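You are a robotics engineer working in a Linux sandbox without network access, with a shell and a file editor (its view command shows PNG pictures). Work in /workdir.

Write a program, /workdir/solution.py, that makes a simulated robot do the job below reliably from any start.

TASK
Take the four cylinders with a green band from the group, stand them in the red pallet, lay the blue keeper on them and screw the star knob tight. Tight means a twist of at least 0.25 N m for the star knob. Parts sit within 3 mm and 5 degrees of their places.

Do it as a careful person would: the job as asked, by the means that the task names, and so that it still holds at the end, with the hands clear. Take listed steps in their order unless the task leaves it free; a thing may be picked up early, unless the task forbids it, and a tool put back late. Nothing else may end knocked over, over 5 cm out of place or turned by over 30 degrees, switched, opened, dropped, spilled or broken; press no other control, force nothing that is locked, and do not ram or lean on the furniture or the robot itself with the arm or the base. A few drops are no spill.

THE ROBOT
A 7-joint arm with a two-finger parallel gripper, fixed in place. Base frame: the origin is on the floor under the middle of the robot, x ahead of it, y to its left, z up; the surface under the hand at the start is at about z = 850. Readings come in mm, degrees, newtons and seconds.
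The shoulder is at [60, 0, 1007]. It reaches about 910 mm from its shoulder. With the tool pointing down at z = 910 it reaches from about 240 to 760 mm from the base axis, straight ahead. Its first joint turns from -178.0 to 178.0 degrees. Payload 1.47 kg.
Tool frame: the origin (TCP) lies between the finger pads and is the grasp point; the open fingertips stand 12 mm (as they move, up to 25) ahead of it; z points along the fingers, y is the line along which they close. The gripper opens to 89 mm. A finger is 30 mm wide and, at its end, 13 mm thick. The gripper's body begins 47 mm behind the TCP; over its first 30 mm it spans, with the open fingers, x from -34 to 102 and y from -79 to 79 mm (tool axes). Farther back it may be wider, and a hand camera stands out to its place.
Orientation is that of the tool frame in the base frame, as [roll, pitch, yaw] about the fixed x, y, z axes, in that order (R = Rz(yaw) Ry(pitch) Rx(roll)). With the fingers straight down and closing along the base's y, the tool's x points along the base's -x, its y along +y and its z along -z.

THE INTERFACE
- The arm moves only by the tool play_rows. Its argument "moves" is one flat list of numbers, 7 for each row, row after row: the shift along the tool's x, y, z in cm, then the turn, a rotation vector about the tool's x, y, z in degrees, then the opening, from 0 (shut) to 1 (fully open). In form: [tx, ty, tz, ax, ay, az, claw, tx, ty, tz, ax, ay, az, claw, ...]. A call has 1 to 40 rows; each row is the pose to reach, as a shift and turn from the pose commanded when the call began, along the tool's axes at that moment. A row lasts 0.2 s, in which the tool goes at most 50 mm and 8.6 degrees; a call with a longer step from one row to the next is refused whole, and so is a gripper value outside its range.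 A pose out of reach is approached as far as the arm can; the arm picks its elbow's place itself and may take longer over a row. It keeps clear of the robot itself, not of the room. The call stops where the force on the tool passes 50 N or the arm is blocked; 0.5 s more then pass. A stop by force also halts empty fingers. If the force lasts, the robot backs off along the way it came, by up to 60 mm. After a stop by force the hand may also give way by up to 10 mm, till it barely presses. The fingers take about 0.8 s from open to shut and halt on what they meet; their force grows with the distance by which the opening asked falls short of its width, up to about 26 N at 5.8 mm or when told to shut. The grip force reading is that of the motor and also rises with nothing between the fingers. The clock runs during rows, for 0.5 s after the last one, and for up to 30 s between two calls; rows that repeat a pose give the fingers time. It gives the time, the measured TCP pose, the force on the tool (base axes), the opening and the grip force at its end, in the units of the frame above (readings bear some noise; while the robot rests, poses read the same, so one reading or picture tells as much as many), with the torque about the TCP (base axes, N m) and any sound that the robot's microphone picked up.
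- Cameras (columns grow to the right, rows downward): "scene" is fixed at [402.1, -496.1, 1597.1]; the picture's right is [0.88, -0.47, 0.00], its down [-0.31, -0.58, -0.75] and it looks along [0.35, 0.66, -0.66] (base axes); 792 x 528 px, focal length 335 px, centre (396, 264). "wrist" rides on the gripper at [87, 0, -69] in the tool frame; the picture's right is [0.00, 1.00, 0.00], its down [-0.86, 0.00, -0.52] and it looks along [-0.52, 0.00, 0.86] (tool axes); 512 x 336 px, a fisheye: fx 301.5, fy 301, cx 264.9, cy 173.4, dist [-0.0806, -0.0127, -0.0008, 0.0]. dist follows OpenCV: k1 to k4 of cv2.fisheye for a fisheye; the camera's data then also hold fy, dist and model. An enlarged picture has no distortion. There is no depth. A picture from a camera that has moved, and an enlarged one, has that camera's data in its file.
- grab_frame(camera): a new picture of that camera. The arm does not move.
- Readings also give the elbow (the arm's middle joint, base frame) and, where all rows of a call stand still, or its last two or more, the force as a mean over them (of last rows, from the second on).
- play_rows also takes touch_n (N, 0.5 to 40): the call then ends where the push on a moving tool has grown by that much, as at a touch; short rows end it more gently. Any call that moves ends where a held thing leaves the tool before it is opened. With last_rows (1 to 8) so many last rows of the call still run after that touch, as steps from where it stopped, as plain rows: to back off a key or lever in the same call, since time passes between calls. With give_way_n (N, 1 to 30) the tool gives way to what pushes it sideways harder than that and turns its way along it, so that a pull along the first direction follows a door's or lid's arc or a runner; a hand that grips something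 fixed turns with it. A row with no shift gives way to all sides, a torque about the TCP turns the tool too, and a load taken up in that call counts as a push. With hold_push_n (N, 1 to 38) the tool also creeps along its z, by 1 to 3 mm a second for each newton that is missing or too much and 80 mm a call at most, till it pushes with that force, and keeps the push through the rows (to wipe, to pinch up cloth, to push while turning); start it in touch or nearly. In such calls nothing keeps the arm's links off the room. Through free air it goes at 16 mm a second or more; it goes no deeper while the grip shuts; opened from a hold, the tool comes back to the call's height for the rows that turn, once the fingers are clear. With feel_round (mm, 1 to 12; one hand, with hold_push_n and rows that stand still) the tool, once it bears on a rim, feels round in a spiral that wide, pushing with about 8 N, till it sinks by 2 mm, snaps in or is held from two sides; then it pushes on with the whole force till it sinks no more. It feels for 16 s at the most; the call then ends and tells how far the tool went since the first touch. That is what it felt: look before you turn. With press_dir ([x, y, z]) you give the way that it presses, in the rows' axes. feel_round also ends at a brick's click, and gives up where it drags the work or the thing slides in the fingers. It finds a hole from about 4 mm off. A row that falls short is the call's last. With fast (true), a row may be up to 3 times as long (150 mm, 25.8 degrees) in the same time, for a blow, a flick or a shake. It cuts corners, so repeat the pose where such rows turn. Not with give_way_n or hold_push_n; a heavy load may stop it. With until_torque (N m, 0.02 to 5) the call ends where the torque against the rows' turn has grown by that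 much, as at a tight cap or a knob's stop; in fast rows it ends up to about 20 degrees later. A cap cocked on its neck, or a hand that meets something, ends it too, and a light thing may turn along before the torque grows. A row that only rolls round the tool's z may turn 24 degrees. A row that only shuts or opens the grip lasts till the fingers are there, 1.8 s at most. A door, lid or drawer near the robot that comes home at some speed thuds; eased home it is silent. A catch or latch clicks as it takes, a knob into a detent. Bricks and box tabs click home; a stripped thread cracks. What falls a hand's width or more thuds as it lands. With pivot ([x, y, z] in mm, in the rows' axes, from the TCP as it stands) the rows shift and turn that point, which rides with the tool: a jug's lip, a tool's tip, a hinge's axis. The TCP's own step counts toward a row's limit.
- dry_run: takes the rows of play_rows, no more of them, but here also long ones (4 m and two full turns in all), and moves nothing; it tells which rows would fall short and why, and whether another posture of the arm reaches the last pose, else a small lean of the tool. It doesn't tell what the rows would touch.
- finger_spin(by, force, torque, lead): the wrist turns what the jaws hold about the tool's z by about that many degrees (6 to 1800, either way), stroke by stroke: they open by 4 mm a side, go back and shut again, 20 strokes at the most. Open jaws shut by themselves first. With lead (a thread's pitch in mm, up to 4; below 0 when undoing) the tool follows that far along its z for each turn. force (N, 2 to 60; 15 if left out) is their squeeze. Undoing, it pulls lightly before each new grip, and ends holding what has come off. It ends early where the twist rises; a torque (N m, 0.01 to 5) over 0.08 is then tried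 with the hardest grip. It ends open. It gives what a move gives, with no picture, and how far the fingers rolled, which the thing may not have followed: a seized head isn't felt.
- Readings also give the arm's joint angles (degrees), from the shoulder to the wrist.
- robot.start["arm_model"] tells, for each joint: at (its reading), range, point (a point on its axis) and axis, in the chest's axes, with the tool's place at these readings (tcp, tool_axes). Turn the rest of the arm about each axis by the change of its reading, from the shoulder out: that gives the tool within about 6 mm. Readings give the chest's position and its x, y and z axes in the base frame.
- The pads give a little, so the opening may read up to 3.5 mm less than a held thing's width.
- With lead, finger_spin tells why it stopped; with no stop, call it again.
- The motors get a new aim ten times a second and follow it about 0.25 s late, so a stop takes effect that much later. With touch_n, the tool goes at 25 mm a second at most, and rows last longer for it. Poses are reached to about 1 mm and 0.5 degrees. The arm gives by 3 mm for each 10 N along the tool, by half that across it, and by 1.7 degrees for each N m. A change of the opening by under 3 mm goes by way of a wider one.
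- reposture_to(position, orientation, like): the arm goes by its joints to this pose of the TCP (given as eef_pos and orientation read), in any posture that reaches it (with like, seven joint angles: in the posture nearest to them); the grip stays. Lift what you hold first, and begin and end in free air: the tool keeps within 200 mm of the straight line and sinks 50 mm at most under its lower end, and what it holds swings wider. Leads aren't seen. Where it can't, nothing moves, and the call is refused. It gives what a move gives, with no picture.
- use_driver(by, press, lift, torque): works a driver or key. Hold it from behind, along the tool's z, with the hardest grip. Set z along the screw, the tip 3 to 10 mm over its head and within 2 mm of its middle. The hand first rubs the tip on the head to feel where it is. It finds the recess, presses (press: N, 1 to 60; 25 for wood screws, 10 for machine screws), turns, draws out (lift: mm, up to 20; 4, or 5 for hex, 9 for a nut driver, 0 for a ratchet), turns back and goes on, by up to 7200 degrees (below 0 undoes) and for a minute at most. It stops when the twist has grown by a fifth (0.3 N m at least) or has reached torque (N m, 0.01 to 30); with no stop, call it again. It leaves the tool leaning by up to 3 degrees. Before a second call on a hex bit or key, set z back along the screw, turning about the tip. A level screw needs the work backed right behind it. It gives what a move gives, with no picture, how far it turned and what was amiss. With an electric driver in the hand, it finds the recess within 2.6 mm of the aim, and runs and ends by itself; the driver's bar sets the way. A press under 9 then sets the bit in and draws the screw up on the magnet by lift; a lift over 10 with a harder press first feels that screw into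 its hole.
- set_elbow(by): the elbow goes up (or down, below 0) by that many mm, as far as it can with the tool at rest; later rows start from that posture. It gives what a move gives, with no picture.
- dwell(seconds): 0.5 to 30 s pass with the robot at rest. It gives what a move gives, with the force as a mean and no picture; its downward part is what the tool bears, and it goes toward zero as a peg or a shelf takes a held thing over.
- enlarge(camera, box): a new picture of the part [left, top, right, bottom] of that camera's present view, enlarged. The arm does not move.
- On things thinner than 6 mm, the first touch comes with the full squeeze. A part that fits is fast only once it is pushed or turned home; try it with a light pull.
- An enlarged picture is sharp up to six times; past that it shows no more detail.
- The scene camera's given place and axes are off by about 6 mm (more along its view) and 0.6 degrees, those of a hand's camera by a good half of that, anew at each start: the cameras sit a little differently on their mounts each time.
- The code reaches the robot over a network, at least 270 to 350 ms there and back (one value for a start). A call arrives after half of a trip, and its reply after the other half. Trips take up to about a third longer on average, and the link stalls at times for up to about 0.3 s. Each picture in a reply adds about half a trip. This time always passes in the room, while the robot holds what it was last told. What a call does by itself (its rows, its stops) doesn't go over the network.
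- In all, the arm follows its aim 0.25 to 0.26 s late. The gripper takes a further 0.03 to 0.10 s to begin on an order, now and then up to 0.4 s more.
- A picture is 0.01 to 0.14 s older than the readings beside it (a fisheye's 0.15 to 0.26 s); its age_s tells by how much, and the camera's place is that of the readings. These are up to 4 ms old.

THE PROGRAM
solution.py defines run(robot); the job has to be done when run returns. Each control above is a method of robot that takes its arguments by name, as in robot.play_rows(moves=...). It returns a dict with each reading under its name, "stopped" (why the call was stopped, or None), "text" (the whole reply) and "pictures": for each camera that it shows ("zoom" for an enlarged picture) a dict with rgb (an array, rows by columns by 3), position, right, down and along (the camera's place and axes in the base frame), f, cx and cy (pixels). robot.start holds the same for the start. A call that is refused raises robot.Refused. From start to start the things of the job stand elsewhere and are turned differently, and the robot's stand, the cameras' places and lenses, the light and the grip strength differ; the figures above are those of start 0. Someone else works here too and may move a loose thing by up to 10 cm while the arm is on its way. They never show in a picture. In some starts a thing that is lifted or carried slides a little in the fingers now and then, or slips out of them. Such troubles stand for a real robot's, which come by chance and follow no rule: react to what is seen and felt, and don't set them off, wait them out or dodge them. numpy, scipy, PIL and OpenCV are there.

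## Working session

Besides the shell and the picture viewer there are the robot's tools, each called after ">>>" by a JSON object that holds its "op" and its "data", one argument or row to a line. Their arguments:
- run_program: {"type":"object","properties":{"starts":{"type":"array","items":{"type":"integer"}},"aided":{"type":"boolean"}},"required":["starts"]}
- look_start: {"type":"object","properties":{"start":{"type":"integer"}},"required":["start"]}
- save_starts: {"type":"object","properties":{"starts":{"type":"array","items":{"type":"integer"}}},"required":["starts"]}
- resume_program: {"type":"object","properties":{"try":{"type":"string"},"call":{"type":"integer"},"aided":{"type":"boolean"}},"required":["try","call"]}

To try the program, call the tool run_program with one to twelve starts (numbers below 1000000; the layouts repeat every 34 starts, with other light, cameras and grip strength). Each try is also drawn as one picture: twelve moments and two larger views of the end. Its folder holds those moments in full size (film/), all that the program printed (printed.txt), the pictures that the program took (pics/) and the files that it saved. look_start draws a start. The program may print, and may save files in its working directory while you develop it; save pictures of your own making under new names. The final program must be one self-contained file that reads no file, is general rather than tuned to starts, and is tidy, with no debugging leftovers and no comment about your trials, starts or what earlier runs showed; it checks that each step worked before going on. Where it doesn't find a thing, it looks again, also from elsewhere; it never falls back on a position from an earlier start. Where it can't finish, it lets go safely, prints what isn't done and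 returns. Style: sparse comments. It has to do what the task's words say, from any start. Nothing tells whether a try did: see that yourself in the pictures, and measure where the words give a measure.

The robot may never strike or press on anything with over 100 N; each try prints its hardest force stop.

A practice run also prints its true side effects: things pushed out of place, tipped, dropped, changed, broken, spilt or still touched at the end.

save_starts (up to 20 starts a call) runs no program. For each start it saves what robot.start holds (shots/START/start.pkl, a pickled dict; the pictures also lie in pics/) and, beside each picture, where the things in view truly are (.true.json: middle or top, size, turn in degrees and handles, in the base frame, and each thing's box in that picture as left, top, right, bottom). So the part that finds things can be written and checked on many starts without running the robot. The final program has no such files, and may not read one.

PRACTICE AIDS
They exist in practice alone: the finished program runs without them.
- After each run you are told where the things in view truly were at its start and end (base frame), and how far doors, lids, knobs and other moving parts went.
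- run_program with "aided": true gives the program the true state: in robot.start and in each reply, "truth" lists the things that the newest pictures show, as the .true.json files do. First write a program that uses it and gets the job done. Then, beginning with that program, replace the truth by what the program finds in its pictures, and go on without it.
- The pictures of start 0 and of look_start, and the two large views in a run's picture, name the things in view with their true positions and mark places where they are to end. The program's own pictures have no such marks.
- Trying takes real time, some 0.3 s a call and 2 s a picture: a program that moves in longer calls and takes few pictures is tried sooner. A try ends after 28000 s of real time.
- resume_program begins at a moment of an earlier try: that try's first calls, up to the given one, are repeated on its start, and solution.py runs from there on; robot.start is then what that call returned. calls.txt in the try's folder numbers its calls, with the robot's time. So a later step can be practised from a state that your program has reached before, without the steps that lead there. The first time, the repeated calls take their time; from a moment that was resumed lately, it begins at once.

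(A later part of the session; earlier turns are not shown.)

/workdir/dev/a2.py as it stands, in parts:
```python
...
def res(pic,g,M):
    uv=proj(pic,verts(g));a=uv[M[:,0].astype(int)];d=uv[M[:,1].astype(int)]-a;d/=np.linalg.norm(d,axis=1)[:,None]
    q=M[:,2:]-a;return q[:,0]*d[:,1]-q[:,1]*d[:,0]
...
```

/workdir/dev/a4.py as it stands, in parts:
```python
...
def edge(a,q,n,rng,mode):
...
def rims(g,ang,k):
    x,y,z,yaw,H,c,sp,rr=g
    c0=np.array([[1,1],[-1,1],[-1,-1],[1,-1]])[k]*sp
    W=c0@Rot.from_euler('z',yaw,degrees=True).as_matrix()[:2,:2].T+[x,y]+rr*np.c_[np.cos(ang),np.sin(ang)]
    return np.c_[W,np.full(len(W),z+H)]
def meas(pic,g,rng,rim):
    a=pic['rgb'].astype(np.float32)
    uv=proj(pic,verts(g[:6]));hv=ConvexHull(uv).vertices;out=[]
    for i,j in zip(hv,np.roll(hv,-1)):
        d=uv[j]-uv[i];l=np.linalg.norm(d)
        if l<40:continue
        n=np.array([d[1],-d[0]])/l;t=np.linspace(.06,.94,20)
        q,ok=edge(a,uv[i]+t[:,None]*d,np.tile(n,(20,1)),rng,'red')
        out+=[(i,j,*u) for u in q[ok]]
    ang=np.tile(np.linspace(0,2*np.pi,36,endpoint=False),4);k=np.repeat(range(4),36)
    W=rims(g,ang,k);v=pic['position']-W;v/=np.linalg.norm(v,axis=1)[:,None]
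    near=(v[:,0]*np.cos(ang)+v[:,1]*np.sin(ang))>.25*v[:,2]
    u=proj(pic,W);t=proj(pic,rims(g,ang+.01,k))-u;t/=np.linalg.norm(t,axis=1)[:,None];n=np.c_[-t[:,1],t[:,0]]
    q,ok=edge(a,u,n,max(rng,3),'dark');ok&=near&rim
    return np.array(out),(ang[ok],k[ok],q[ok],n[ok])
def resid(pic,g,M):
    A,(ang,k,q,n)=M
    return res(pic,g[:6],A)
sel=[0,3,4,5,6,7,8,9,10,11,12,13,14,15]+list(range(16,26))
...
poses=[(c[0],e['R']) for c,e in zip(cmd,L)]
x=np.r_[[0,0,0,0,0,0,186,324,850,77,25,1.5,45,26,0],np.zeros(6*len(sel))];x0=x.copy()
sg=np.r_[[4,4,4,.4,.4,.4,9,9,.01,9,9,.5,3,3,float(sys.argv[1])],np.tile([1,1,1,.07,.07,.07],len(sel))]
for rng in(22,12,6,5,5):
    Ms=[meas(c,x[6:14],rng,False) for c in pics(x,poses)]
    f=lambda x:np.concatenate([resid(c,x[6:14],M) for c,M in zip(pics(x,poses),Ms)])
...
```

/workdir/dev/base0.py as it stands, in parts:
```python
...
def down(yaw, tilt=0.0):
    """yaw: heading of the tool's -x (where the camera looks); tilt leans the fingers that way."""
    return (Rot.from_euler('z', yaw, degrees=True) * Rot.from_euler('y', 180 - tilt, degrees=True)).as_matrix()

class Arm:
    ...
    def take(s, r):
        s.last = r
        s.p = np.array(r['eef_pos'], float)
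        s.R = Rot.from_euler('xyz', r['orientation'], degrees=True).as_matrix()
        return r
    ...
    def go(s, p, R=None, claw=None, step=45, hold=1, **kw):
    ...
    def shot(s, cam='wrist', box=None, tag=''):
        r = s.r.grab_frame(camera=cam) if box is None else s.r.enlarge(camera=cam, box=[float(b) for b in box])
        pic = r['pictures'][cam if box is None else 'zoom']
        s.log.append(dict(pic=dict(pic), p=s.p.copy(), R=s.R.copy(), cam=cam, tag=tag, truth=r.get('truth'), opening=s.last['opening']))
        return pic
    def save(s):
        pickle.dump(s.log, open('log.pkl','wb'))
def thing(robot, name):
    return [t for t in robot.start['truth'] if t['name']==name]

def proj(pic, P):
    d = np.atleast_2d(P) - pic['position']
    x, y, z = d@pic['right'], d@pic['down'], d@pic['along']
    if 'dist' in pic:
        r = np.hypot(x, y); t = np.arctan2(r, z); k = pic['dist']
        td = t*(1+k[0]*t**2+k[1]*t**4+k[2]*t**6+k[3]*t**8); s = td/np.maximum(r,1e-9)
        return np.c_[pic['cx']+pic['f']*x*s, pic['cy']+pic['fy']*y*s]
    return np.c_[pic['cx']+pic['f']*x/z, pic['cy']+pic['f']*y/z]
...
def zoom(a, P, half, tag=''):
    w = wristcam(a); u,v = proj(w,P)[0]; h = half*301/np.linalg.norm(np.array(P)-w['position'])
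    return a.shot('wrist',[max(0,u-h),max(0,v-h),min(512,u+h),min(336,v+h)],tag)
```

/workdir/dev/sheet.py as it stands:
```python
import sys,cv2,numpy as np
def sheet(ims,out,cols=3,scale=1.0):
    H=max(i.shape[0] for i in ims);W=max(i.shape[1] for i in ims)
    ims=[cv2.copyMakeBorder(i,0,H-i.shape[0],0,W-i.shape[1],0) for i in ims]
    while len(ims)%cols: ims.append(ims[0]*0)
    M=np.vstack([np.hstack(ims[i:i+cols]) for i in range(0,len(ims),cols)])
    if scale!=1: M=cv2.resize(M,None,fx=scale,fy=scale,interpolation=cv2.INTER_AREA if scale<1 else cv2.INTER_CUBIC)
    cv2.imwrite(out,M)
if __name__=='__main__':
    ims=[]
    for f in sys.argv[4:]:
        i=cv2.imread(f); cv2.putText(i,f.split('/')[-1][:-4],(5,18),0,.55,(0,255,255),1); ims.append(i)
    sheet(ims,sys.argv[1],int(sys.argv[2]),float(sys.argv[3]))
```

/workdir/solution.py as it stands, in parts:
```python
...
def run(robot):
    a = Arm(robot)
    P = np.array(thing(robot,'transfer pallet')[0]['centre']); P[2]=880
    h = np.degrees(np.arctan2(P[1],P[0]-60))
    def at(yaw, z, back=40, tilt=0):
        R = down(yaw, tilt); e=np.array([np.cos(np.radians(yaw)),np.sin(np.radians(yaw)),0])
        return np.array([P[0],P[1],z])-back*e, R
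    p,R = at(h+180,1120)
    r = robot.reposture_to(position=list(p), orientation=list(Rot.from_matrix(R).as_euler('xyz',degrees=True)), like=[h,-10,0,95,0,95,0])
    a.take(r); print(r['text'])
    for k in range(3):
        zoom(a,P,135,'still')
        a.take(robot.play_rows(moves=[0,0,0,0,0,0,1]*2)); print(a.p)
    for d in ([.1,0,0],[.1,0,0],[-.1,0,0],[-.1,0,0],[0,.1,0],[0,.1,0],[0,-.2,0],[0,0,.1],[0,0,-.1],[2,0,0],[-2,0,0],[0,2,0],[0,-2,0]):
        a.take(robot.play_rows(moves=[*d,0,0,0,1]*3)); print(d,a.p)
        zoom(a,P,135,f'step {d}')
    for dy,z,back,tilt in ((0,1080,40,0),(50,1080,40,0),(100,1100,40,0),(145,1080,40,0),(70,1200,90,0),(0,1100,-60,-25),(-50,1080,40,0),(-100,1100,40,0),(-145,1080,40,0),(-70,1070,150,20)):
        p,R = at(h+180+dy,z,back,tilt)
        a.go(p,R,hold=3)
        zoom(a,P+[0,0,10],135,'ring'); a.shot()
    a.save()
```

View /workdir/pics/a.png

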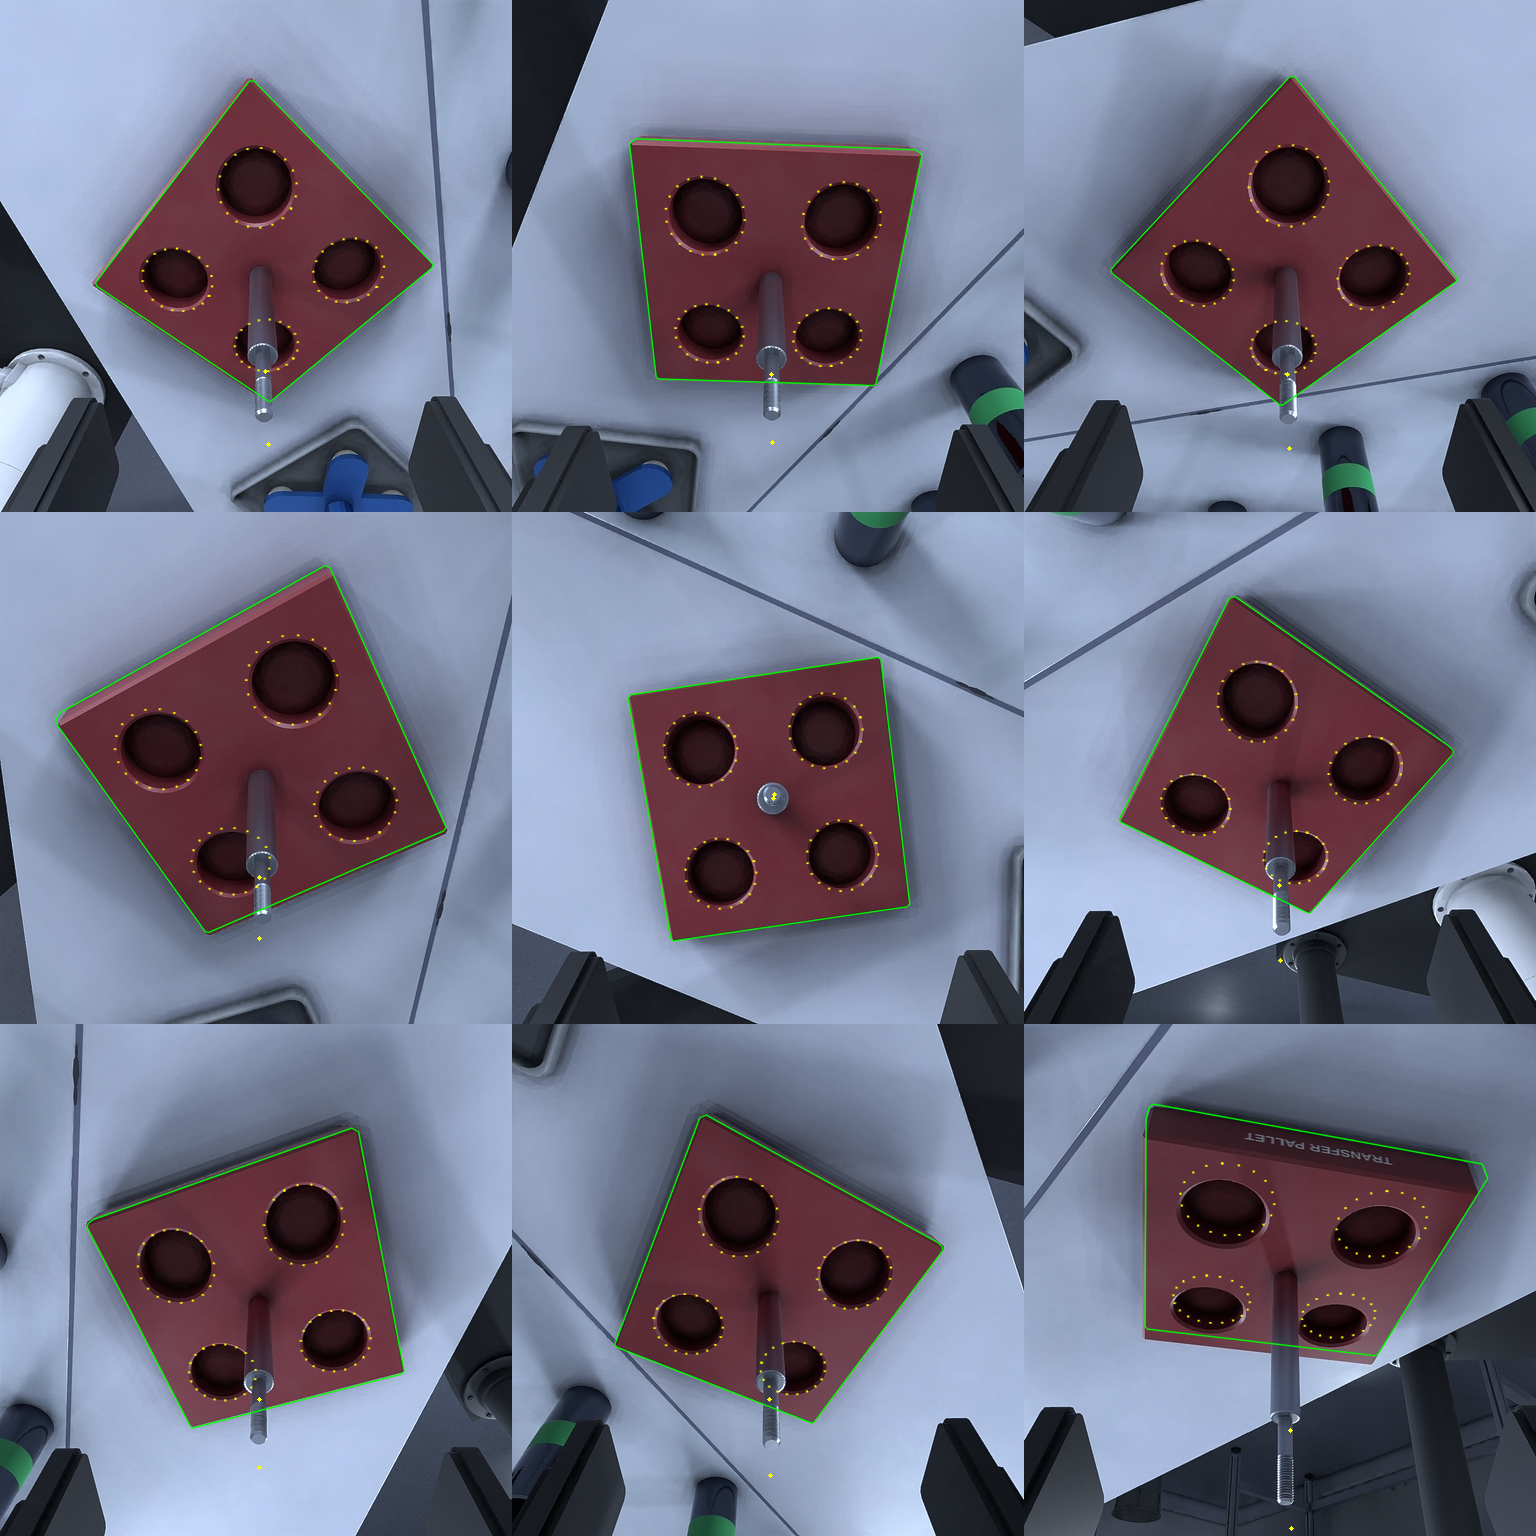

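```bash
cd /workdir; sed -i 's/9,9,.01,9,9,.5,3,3/9,9,19,9,9,.5,3,3/; s/186,324,850,77,25,1.5,45,26,0\]/186,324,858,77,23,1.5,45,26,0]/' dev/a4.py;  python3 dev/a4.py 2 | tail -29 | head -5;python3 dev/a4.py .001 | tail -29
```

```text
[  6.39  -2.84   3.11   0.08   0.04   0.07 186.15 323.91 855.84  76.86  13.64   1.55  45.    26.     0.62] 0.16928481400471007
[  5.47  -2.91   4.25   0.18   0.07  -0.13 186.16 323.91 855.65  77.04  12.94   1.56  45.    26.     0.38] 0.15
[  5.37  -2.88   4.44   0.18   0.06  -0.12 186.13 323.9  855.53  77.04  12.99   1.57  45.    26.     0.34] 0.15
[  5.48  -2.8    4.15   0.18   0.05  -0.1  186.12 323.9  855.49  77.01  13.15   1.55  45.    26.     0.39] 0.15
[  5.32  -2.87   4.43   0.19   0.06  -0.13 186.13 323.9  855.65  77.05  12.91   1.53  45.    26.     0.32] 0.15
[  4.63  -2.95   4.47   0.21   0.07  -0.02 186.12 323.97 857.33  76.95  12.2    1.56  45.    26.     0.  ] 0.16092875217293412
[  4.43  -2.67   3.19   0.27   0.01  -0.04 186.07 324.01 858.75  76.94  11.81   1.58  45.    26.     0.  ] 0.15
[  4.42  -2.72  -1.3    0.31   0.    -0.06 185.85 324.19 863.61  76.96  11.28   1.53  45.    26.    -0.  ] 0.15
[  4.68  -2.45  -3.39   0.29  -0.07   0.1  185.77 324.24 864.98  76.78  12.33   1.84  45.    26.    -0.  ] 0.15
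[  4.71  -2.52  -3.52   0.29  -0.06   0.08 185.77 324.25 865.08  76.81  12.36   1.83  45.    26.    -0.  ] 0.15
still              [ 0.1  -0.06  0.66 -0.    0.    0.05] true-meas [ 0.7   0.02 -0.34] cam [ 5.49 -1.31 -3.28]
step [0.1, 0, 0]   [-0.22  1.35  0.79  0.02  0.   -0.02] true-meas [0.34 1.06 1.19] cam [ 6.17 -1.7  -2.83]
step [0.1, 0, 0]   [ 0.76  0.92  0.74  0.01 -0.01  0.04] true-meas [0.48 0.76 0.54] cam [ 7.06 -1.87 -2.57]
step [-0.1, 0, 0]  [ 0.5   0.92  0.7   0.01 -0.01 -0.03] true-meas [-0.14  0.54  0.4 ] cam [ 6.45 -1.8  -3.63]
step [-0.1, 0, 0]  [-0.05  0.06  0.67  0.01 -0.   -0.02] true-meas [ 0.65  1.24 -0.23] cam [ 6.96 -1.04 -3.7 ]
step [0, 0.1, 0]   [ 0.61  0.75  0.69  0.02 -0.01  0.03] true-meas [0.04 0.57 0.49] cam [ 5.59 -1.21 -2.94]
step [0, 0.1, 0]   [ 0.12 -0.28  0.6   0.01  0.    0.05] true-meas [ 0.89 -0.22  0.6 ] cam [ 7.31 -1.32 -2.12]
step [0, -0.2, 0]  [-0.63  0.44  0.73  0.02  0.01 -0.03] true-meas [0.46 0.82 0.73] cam [ 6.28 -2.98 -3.57]
step [0, 0, 0.1]   [-0.72  0.51  0.7   0.01  0.01 -0.02] true-meas [0.68 0.19 0.4 ] cam [ 7.53 -1.1  -4.12]
step [0, 0, -0.1]  [-0.69  0.28  0.56  0.02  0.01 -0.02] true-meas [1.2  0.36 0.46] cam [ 6.78 -2.07 -3.71]
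step [2, 0, 0]     [ 0.42  1.1  -0.76 -0.03 -0.02 -0.02] true-meas [1.46 1.53 1.04] cam [ 9.26 -1.57 -2.47]
step [-2, 0, 0]    [-0.55 -0.09  0.78  0.01  0.02  0.04] true-meas [ 0.65 -1.01  0.08] cam [ 6.91 -1.8  -3.2 ]
step [0, 2, 0]     [-0.46 -0.08 -0.5   0.    0.01  0.02] true-meas [ 0.37  0.85 -0.3 ] cam [ 5.15 -1.51 -3.22]
step [0, -2, 0]    [-1.57  0.45  0.13  0.02  0.04 -0.01] true-meas [ 0.12  0.43 -0.37] cam [ 6.55 -1.86 -3.26]
ring               [ 1.52  0.02  1.24 -0.04 -0.04 -0.08] true-meas [ 0.67  0.34 -0.06] cam [ 6.74 -1.96 -2.97]
ring               [-0.67 -1.74  0.8  -0.01 -0.02  0.06] true-meas [-2.07 -0.29  1.55] cam [ 6.12 -2.33 -4.63]
ring               [ 1.26  0.07 -2.18  0.    0.01  0.01] true-meas [ 0.02  0.94 -1.95] cam [ 4.61 -1.81 -0.22]
ring               [ 0.18 -0.28  0.82  0.03  0.02 -0.04] true-meas [ 0.09  0.53 -1.78] cam [ 3.81 -3.05 -1.53]
ring               [ 2.23 -0.95 -2.54  0.   -0.03  0.03] true-meas [ 3.04 -1.45 -2.11] cam [ 2.97 -0.24 -1.27]
ring               [ 0.29 -0.52 -2.05 -0.02  0.   -0.01] true-meas [-0.05 -1.52 -2.29] cam [ 4.51 -1.11 -1.5 ]
ring               [-0.43  0.84 -1.27  0.07  0.04  0.01] true-meas [ 0.24 -1.79 -0.66] cam [ 5.38 -2.   -2.34]
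ring               [-0.55 -0.85  0.18 -0.02  0.05 -0.02] true-meas [ 0.14 -1.56  0.14] cam [ 7.09 -2.4  -3.61]
ring               [-1.18 -1.3  -1.45  0.01 -0.03 -0.01] true-meas [-1.64 -1.63 -1.04] cam [ 4.01 -2.88 -1.93]
ring               [-0.28 -1.58 -0.07 -0.05 -0.04  0.01] true-meas [-0.13  0.93  0.17] cam [ 6.83 -3.28 -4.9 ]
```

View /workdir/pics/a.png

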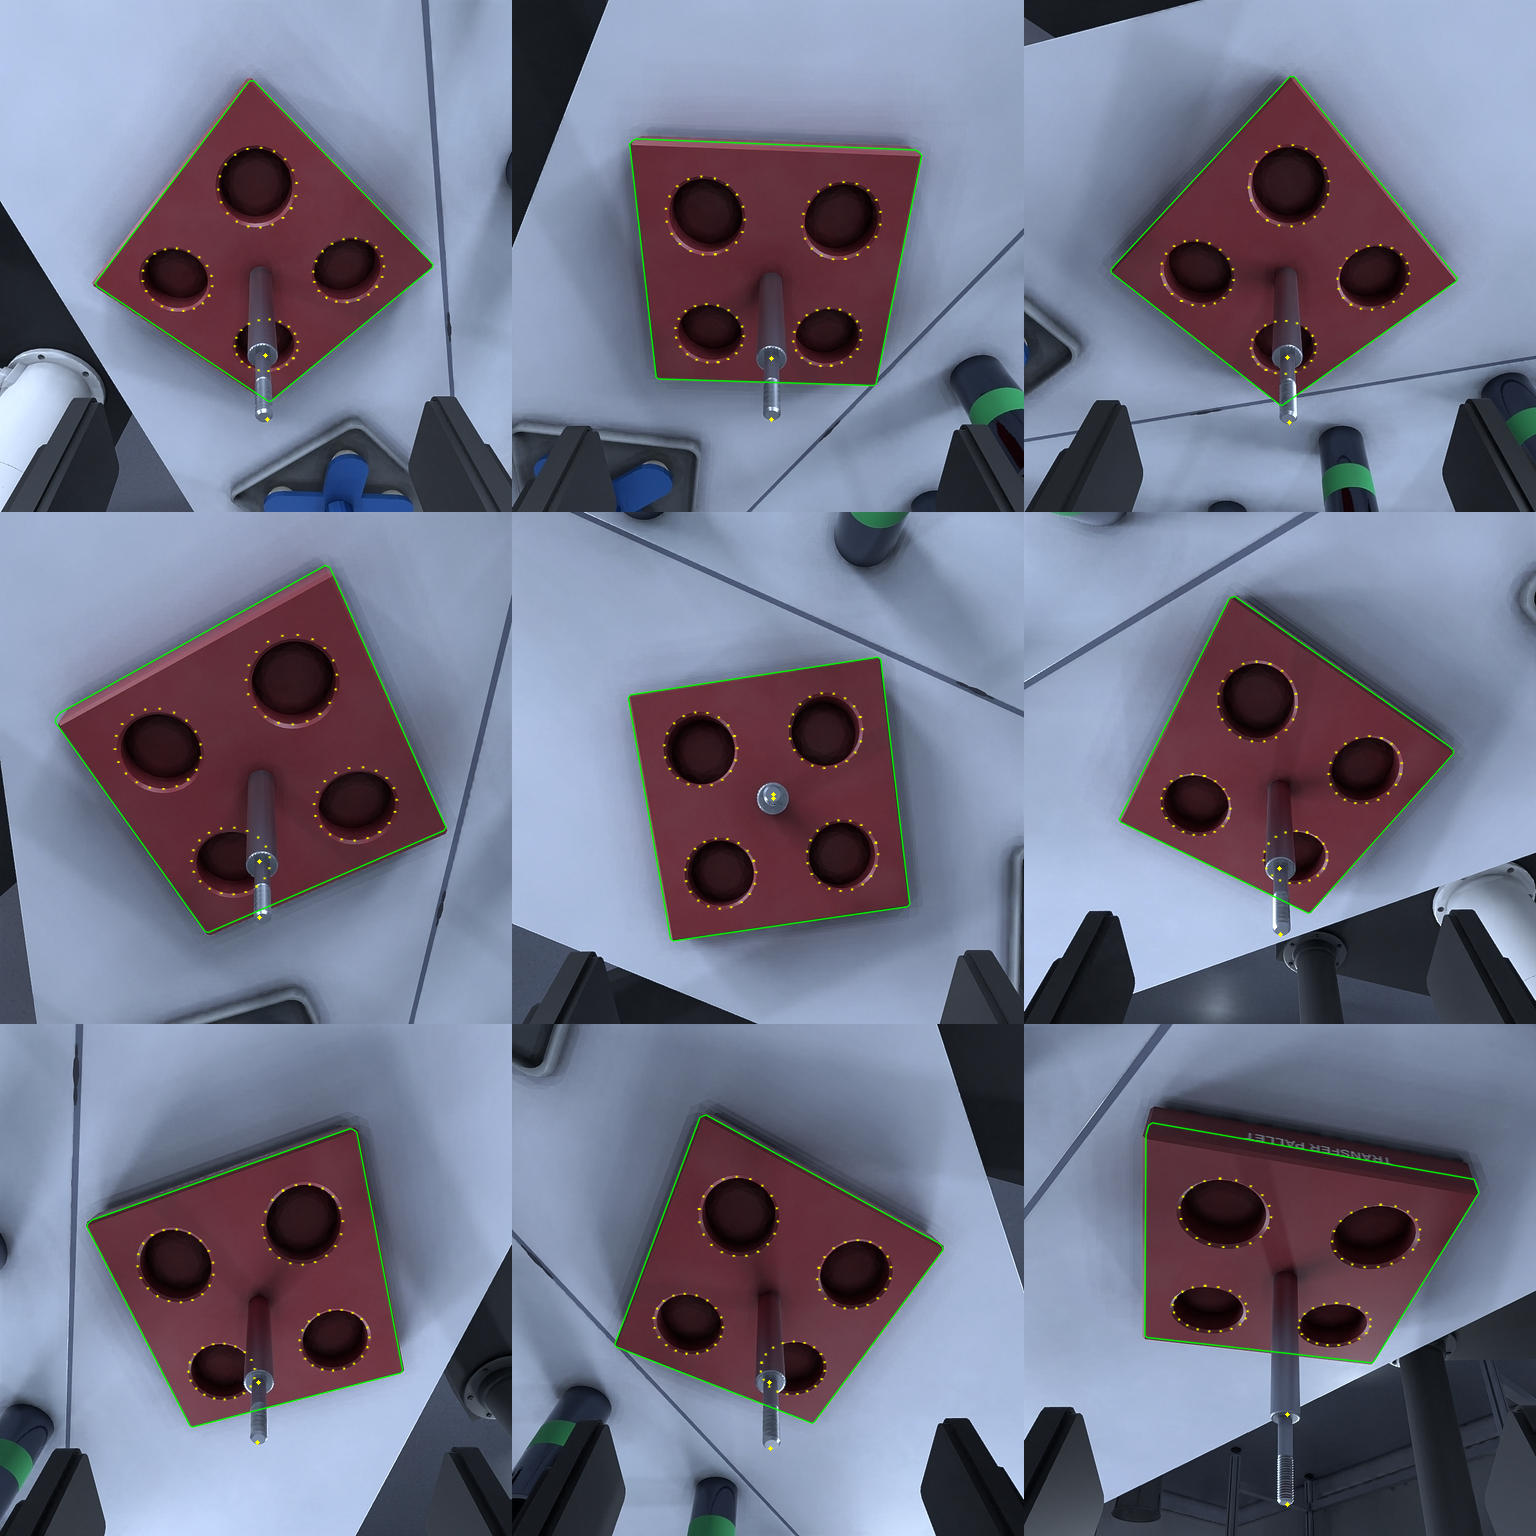

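```bash
cd /workdir; python3 - <<'E'
s=open('dev/a4.py').read()
s=s.replace("        if l<40:continue\n","        if l<40 or i%6<3 or j%6<3:continue\n")
s=s.replace("    return res(pic,g[:6],A)","    return np.r_[res(pic,g[:6],A),((proj(pic,rims(g,ang,k))-q)*n).sum(1)]")
s=s.replace("meas(c,x[6:14],rng,False)","meas(c,x[6:14],rng,True)").replace("for rng in(22,12,6,5,5):","for rng in(8,6,5,5,5):")
s=s.replace("[0,0,0,0,0,0,186,324,858,77,23,1.5,45,26,0],np.zeros(6*len(sel))];x0=x.copy()","[0,0,0,0,0,0,186,324,850,77,27,1.5,44.5,26,0],np.zeros(6*len(sel))];x0=x.copy();x[:4]=[4.7,-2.5,-3.5,.3]").replace("9,9,19,9,9,.5","9,9,.01,9,9,.5")
s=s.replace("q,ok=edge(a,u,n,max(rng,3),'dark')","n*=np.sign(((u-proj(pic,rims(np.r_[g[:7],0],ang,k)))*n).sum(1))[:,None];q,ok=edge(a,u,n,max(rng,3),'dark')")
s=s.replace(">.25*v[:,2]",">.3*v[:,2]")
open('dev/a4.py','w').write(s)
E
python3 dev/a4.py 2 | tail -29 | head -5;python3 dev/a4.py .001 | tail -29; python3 -c "
import cv2,numpy as np
a=cv2.imread('pics/a.png');cv2.imwrite('pics/b.png',np.vstack([cv2.resize(a[1080:1400,1100:1530],None,fx=3,fy=3,interpolation=cv2.INTER_CUBIC),cv2.resize(a[550:780,30:460],None,fx=3,fy=3,interpolation=cv2.INTER_CUBIC)]))"
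```

```text
[ -0.93  -1.85  -0.41   0.73  -0.14  -0.08 185.81 324.57 850.    76.94  27.41   0.54  45.01  24.37  -1.83] 0.20791336811235642
[ -0.06  -1.84  -0.18   0.66  -0.14  -0.04 185.93 324.51 850.    76.9   27.     0.92  44.92  24.53  -1.55] 0.15489032397614552
[  0.23  -1.75  -0.31   0.65  -0.16   0.01 185.93 324.49 850.    76.84  26.82   0.9   44.9   24.52  -1.44] 0.15
[  0.25  -1.76  -0.31   0.65  -0.16   0.   185.93 324.49 850.    76.85  26.74   0.89  44.89  24.49  -1.41] 0.15
[  0.17  -1.78  -0.19   0.65  -0.15  -0.   185.92 324.49 850.    76.86  26.74   0.87  44.89  24.49  -1.46] 0.15
[  3.72  -2.01  -4.01   0.45  -0.11  -0.02 185.87 324.4  850.    76.87  26.48   0.49  45.1   24.53  -0.  ] 0.236499856364938
[  3.74  -1.91  -2.99   0.44  -0.13   0.06 185.96 324.36 850.    76.79  25.87   0.8   44.95  24.55  -0.  ] 0.1682821763898599
[  3.7   -1.74  -2.96   0.44  -0.16   0.08 185.96 324.35 850.    76.76  25.9    0.87  44.93  24.57  -0.  ] 0.1504102828730928
[  3.73  -1.79  -2.91   0.43  -0.15   0.09 185.96 324.34 850.    76.76  25.9    0.88  44.93  24.57  -0.  ] 0.1537148801065613
[  3.69  -1.74  -2.92   0.44  -0.16   0.09 185.96 324.35 850.    76.75  25.88   0.88  44.92  24.57  -0.  ] 0.15368728768113551
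still              [ 0.19 -0.02  0.97 -0.    0.01  0.04] true-meas [ 0.79  0.06 -0.03] cam [ 4.55 -0.45 -2.98]
step [0.1, 0, 0]   [-0.19  1.23  1.02  0.03  0.   -0.02] true-meas [0.37 0.94 1.42] cam [ 5.04 -0.86 -2.48]
step [0.1, 0, 0]   [ 0.75  0.71  0.92  0.02 -0.01  0.04] true-meas [0.47 0.56 0.72] cam [ 5.84 -1.02 -2.17]
step [-0.1, 0, 0]  [ 0.62  0.8   1.05  0.03 -0.01 -0.02] true-meas [-0.01  0.41  0.75] cam [ 5.34 -0.87 -3.41]
step [-0.1, 0, 0]  [-0.03  0.04  0.78  0.    0.   -0.  ] true-meas [ 0.67  1.22 -0.12] cam [ 5.95 -0.27 -3.2 ]
step [0, 0.1, 0]   [ 0.65  0.7   0.92  0.02 -0.01  0.03] true-meas [0.08 0.52 0.72] cam [ 4.55 -0.39 -2.58]
step [0, 0.1, 0]   [ 0.2  -0.18  0.88  0.    0.    0.04] true-meas [ 0.96 -0.13  0.88] cam [ 6.42 -0.48 -1.79]
step [0, -0.2, 0]  [-0.57  0.45  1.    0.02  0.02 -0.02] true-meas [0.53 0.83 1.  ] cam [ 5.31 -2.16 -3.23]
step [0, 0, 0.1]   [-0.65  0.46  0.99  0.01  0.01  0.  ] true-meas [0.75 0.14 0.69] cam [ 6.48 -0.27 -3.82]
step [0, 0, -0.1]  [-0.6   0.42  0.85  0.01  0.02 -0.  ] true-meas [1.3  0.5  0.75] cam [ 5.94 -1.29 -3.38]
step [2, 0, 0]     [ 0.35  0.36 -0.63  0.03 -0.01 -0.02] true-meas [1.4  0.78 1.17] cam [ 7.47 -0.56 -2.08]
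step [-2, 0, 0]    [-0.48 -0.05  1.07  0.01  0.02  0.03] true-meas [ 0.71 -0.97  0.37] cam [ 5.96 -0.97 -2.89]
step [0, 2, 0]     [-0.42 -0.06 -0.23  0.    0.01  0.01] true-meas [ 0.42  0.87 -0.03] cam [ 4.18 -0.69 -2.89]
step [0, -2, 0]    [-1.5   0.5   0.41  0.02  0.04 -0.02] true-meas [ 0.2   0.48 -0.09] cam [ 5.62 -1.02 -2.94]
ring               [ 1.46 -0.42  1.29 -0.   -0.04 -0.05] true-meas [ 0.6  -0.1  -0.01] cam [ 5.25 -1.13 -2.48]
ring               [ 1.17 -1.91 -1.21 -0.03  0.01  0.03] true-meas [-0.22 -0.46 -0.46] cam [ 4.09  0.07 -2.01]
ring               [ 1.14  0.01 -1.85  0.01 -0.03 -0.01] true-meas [-0.1   0.88 -1.62] cam [ 3.75 -1.11  0.09]
ring               [ 0.23 -0.47  1.03  0.05 -0.01 -0.05] true-meas [ 0.13  0.34 -1.57] cam [ 2.92 -2.44 -1.09]
ring               [-0.16 -0.25 -1.88  0.01 -0.03  0.01] true-meas [ 0.65 -0.76 -1.46] cam [ 4.2  -0.49 -1.34]
ring               [ 0.21 -0.59 -1.71 -0.03 -0.   -0.01] true-meas [-0.13 -1.59 -1.95] cam [ 3.56 -0.39 -1.25]
ring               [-0.23  1.33 -1.33  0.06  0.05  0.02] true-meas [ 0.43 -1.3  -0.72] cam [ 4.73 -1.64 -1.66]
ring               [-0.83  0.17 -1.3   0.    0.08 -0.02] true-meas [-0.13 -0.54 -1.35] cam [ 5.36 -2.34 -1.46]
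ring               [-0.49 -0.97 -1.29  0.01  0.01 -0.02] true-meas [-0.95 -1.3  -0.88] cam [ 2.84 -2.91 -1.48]
ring               [-0.82 -2.26 -1.72 -0.07 -0.08  0.03] true-meas [-0.66  0.25 -1.48] cam [ 5.86 -1.86 -2.63]
```

View /workdir/pics/b.png

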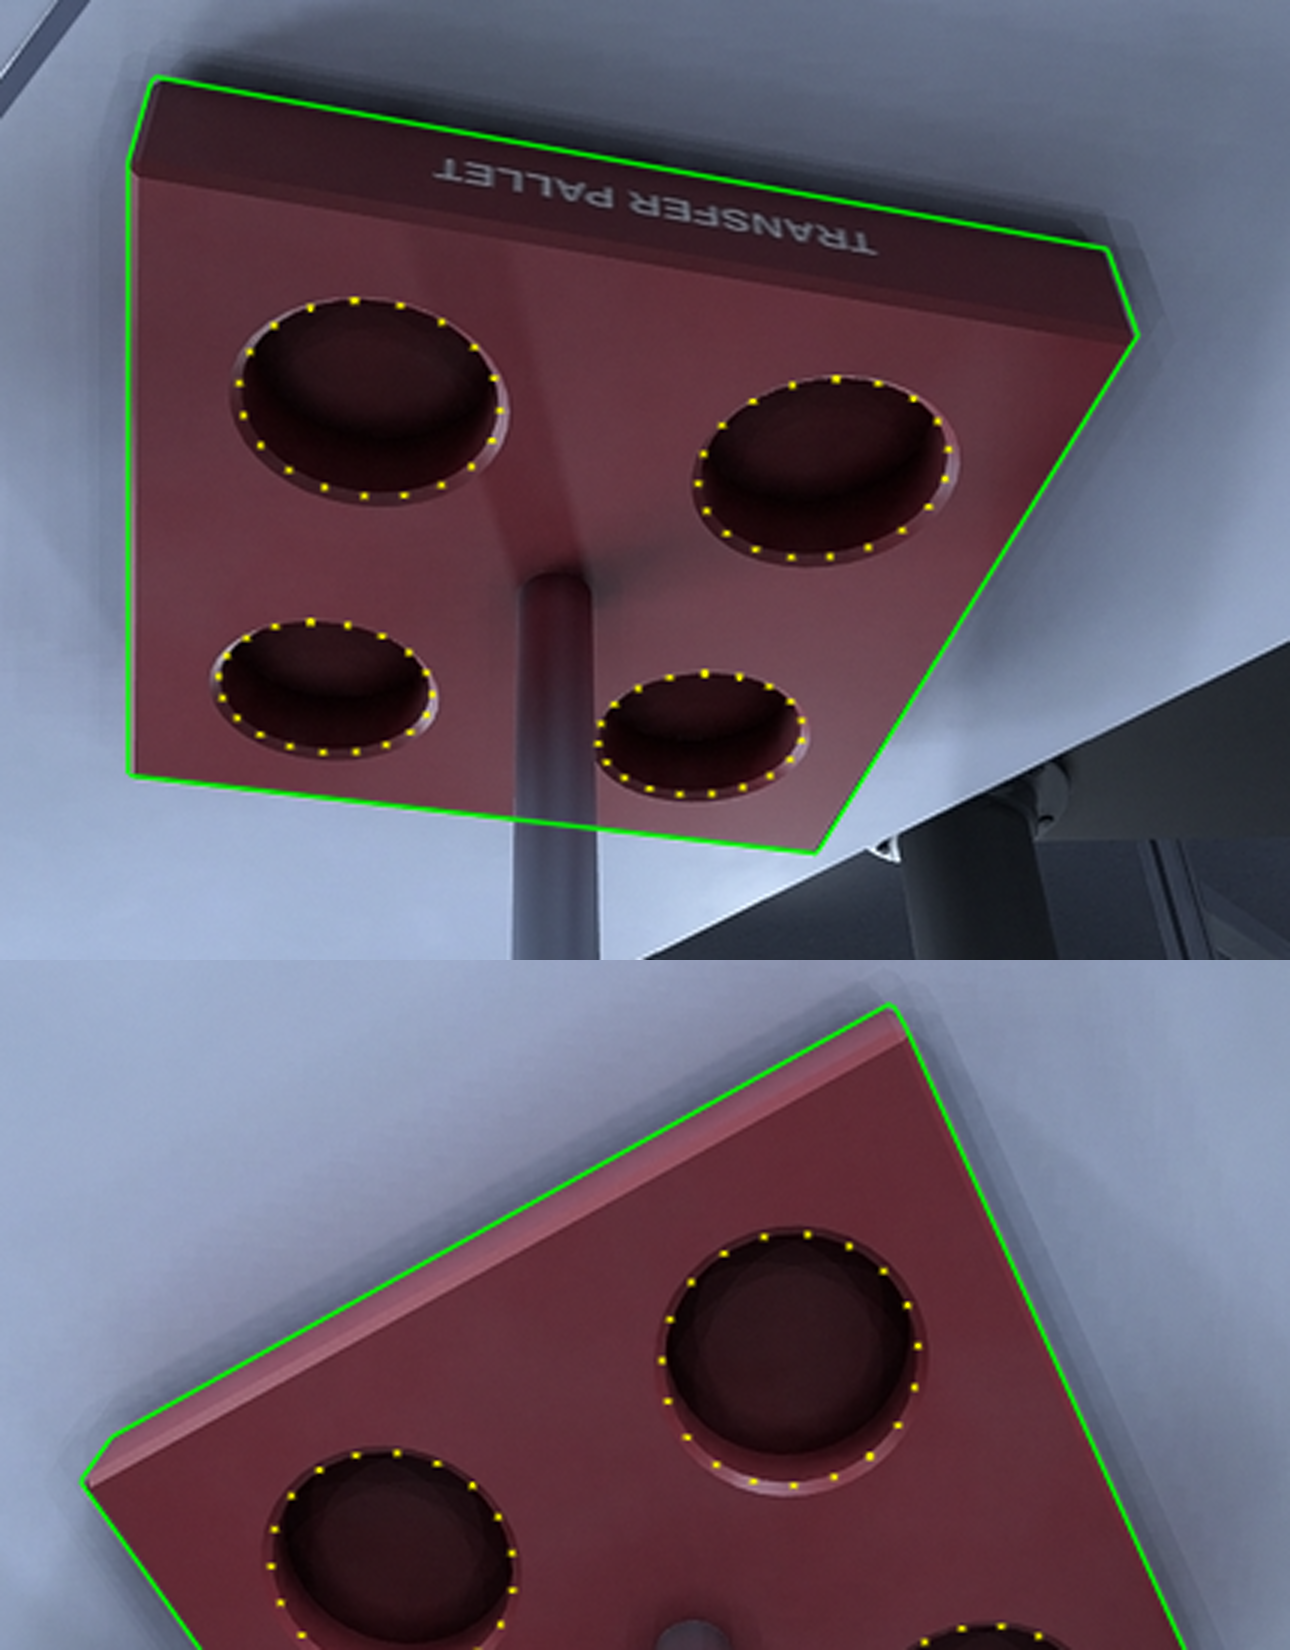

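```bash
cd /workdir/dev; sed -i "s/opening=s.last\['opening'\]))/opening=s.last['opening'], q=s.last['joint angles']))/" base0.py; cat > e3.py <<'E'
def run(robot):
    a = Arm(robot)
    def at(P, yaw, z, back=40, tilt=0):
        h = np.degrees(np.arctan2(P[1],P[0]-60)); yaw=yaw+h+180
        R = down(yaw, tilt); e=np.array([np.cos(np.radians(yaw)),np.sin(np.radians(yaw)),0])
        return np.array([P[0],P[1],z])-back*e, R
    K = np.array(thing(robot,'keeper cross')[0]['centre'])
    N = np.array(thing(robot,'star knob')[0]['centre'])
    P = np.array(thing(robot,'transfer pallet')[0]['centre'])
    Cs = [np.array(t['centre']) for t in thing(robot,'banded cylinder')]
    p,R = at(K,0,1150);h = np.degrees(np.arctan2(K[1],K[0]-60))
    a.take(robot.reposture_to(position=list(p), orientation=list(Rot.from_matrix(R).as_euler('xyz',degrees=True)), like=[h,-10,0,95,0,95,0]))
    for yaw,z,back,tilt in ((0,1000,0,0),(-60,980,-55,-20),(-90,920,90,20),(-40,930,90,20)):
        a.go(*at(K,yaw,z,back,tilt),hold=3); zoom(a,K,100,'keeper'); zoom(a,K+[0,0,15],30,'hub')
    a.go(a.p+[0,0,60])
    for yaw,z,back,tilt in ((-60,950,0,0),(-60,950,-55,-20),(-90,900,90,20)):
        a.go(*at(N,yaw,z,back,tilt),hold=3); zoom(a,N,36,'knob')
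    a.go(a.p+[0,0,180])
    C=Cs[3]
    a.go(*at(C,0,1100,0,0))
    for yaw,z,back,tilt in ((0,1020,0,0),(0,1020,-55,-20),(90,1020,100,0),(90,980,120,20)):
        a.go(*at(C,yaw,z,back,tilt),hold=3); zoom(a,C+[0,0,20],80,'cyl'); a.shot()
    a.go(a.p+[0,0,120])
    a.go(*at(P,-60,1100,80,20))
    a.go(*at(P,-60,1030,80,20),hold=3); zoom(a,[P[0],P[1],1000],36,'stud')
    a.go(a.p+[0,0,120])
    a.save()
E
cat base0.py e3.py > ../solution.py
```

```text
(no output)
```

>>> {"op": "run_program", "data": {
  "starts": [0],
  "aided": true
}}

```text
start 0: the program ran to its end; ended at 58 s after 39 calls; force stops 0; side effects: none; picture: runs/006_start0/film.png
truly, at the start (base frame, mm): transfer pallet middle [186.0, 324.0, 936.0], turned 77.0 degrees; banded cylinder middle [324.0, 483.0, 909.0], turned 151.0 degrees; banded cylinder middle [544.0, 306.0, 909.0], turned 142.0 degrees; banded cylinder middle [363.0, 696.0, 909.0], turned 90.0 degrees; banded cylinder middle [184.0, 575.0, 909.0], turned -93.0 degrees; keeper cross middle [403.0, 110.0, 874.0], turned -20.0 degrees; star knob middle [549.0, 103.0, 869.0], turned -30.0 degrees
truly, at the end (base frame, mm): transfer pallet middle [186.0, 324.0, 936.0], turned 77.0 degrees; banded cylinder middle [324.0, 483.0, 909.0], turned 151.0 degrees; banded cylinder middle [544.0, 306.0, 909.0], turned 142.0 degrees; banded cylinder middle [363.0, 696.0, 909.0], turned 90.0 degrees; banded cylinder middle [184.0, 575.0, 909.0], turned -93.0 degrees; keeper cross middle [403.0, 110.0, 874.0], turned -20.0 degrees; star knob middle [549.0, 103.0, 869.0], turned -30.0 degrees; black cylinder middle [490.0, 443.0, 909.0], turned 66.0 degrees; black cylinder middle [488.0, 517.0, 909.0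], turned 29.0 degrees; black cylinder middle [564.0, 443.0, 909.0], turned 103.0 degrees; black cylinder middle [484.0, 590.0, 909.0], turned -8.0 degrees; keeper tray middle [436.0, 98.0, 857.0], turned -20.0 degrees; black cylinder middle [560.0, 517.0, 909.0], turned 140.0 degrees
0.1 stop None t 18.7 [] q [2.8, 6.4, 2.3, 104.0, 9.0, 87.3, 25.5]
go [549. 103. 950.] err [ 1.6  0.2 -1.2] [-0.   -0.4  -0.21] F [-0.9, 1.1, -0.7] T [0.01, 0.02, 0.01] open 88.8 0.0 stop None t 21.1 [] q [8.4, 7.0, 3.5, 111.6, -0.1, 61.6, 59.8]
go [512.27 143.94 950.  ] err [-1.27 -1.94  0.1 ] [-0.43  0.3   0.09] F [0.9, 0.4, -0.1] T [0.02, -0.01, -0.02] open 88.8 0.1 stop None t 23.5 [] q [16.0, -2.3, 9.2, 125.0, -23.8, 54.1, 87.1]
go [567.55  14.93 900.  ] err [ 0.05  2.67 -0.4 ] [ 0.16 -0.1  -0.1 ] F [0.5, -0.4, 0.0] T [0.0, 0.02, -0.03] open 88.8 0.1 stop None t 26.8 [] q [-2.5, 15.6, -3.6, 109.0, 22.7, 63.7, 60.3]
go [ 567.6   17.6 1079.6] err [-0.1 -4.   2.8] [ 0.1  0.1 -0. ] F [-0.9, 0.6, -0.2] T [0.01, 0.0, -0.01] open 88.8 0.1 stop None t 29.1 [] q [-3.5, 10.3, -4.6, 86.3, 19.8, 90.3, 68.8]
go [ 184.  575. 1100.] err [ 1.2  6.  -1.6] [ 0.1  -0.1   0.23] F [-0.5, -0.6, 0.9] T [-0.01, -0.02, -0.03] open 88.8 0.0 stop None t 34.2 [] q [55.7, 31.8, 38.0, 57.1, -18.8, 96.6, 9.4]
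go [ 184.  575. 1020.] err [ 1.5 -1.5  1.4] [ 0.    0.1  -0.27] F [-0.6, -0.3, 0.3] T [0.01, 0.03, -0.03] open 88.8 0.0 stop None t 36.0 [] q [49.3, 26.7, 38.6, 78.3, -16.5, 80.5, 9.4]
go [ 172.41  521.24 1020.  ] err [-2.81  1.06  0.  ] [0.15 0.   0.4 ] F [-0.8, 0.7, -0.5] T [0.05, 0.01, 0.01] open 88.8 0.1 stop None t 39.0 [] q [35.5, -4.7, 41.5, 118.8, 4.8, 44.8, -2.9]
go [  86.25  596.08 1020.  ] err [ 0.45 -1.18 -0.7 ] [-0.1  -0.4  -0.07] F [0.3, -0.1, 0.1] T [-0.02, -0.01, -0.03] open 88.8 0.1 stop None t 43.7 [] q [54.4, 31.4, 47.7, 75.6, -23.3, 82.7, -67.2]
go [ 66.7 600.3 980. ] err [ 0.4 -2.   0.9] [-0.16  0.1  -0.16] F [0.1, 0.6, 0.5] T [0.01, 0.01, 0.0] open 88.8 0.1 stop None t 46.6 [] q [70.6, 36.3, 40.3, 72.3, -39.7, 89.9, -57.0]
go [  67.1  598.3 1100.9] err [1.1 2.7 0.2] [0.03 0.2  0.09] F [0.2, 0.6, 0.9] T [-0.02, 0.03, -0.03] open 88.8 0.0 stop None t 49.1 [] q [83.1, 41.9, 36.7, 39.9, -42.8, 111.6, -67.4]
go [ 265.07  336.17 1100.  ] err [-1.17 -1.67  0.7 ] [-0.32  0.1  -0.05] F [0.2, 0.0, 0.2] T [-0.01, 0.03, 0.02] open 88.8 0.1 stop None t 54.1 [] q [37.3, -4.2, 12.1, 98.7, 13.8, 100.7, 41.2]
go [ 265.07  336.17 1030.  ] err [ 2.53 -1.07 -2.1 ] [0.09 0.1  0.23] F [-0.2, 0.1, -0.5] T [0.0, -0.02, 0.0] open 88.8 0.0 stop None t 55.9 [] q [37.0, -4.4, 12.5, 110.7, 13.9, 89.1, 38.8]
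go [ 267.6  335.1 1147.9] err [ 0.  -0.6  5.1] [0. 0. 0.] F [-0.3, 0.0, 0.7] T [0.01, -0.01, -0.04] open 88.8 0.0 stop None t 58.0 [] q [36.3, -1.9, 12.6, 87.8, 14.0, 108.9, 43.3]
```

```bash
cd /workdir; d=$(ls -d runs/* | tail -1); python3 dev/sheet.py pics/a.png 4 0.85 $(ls $d/pics/*zoom.png)
```

```text
(no output)
```

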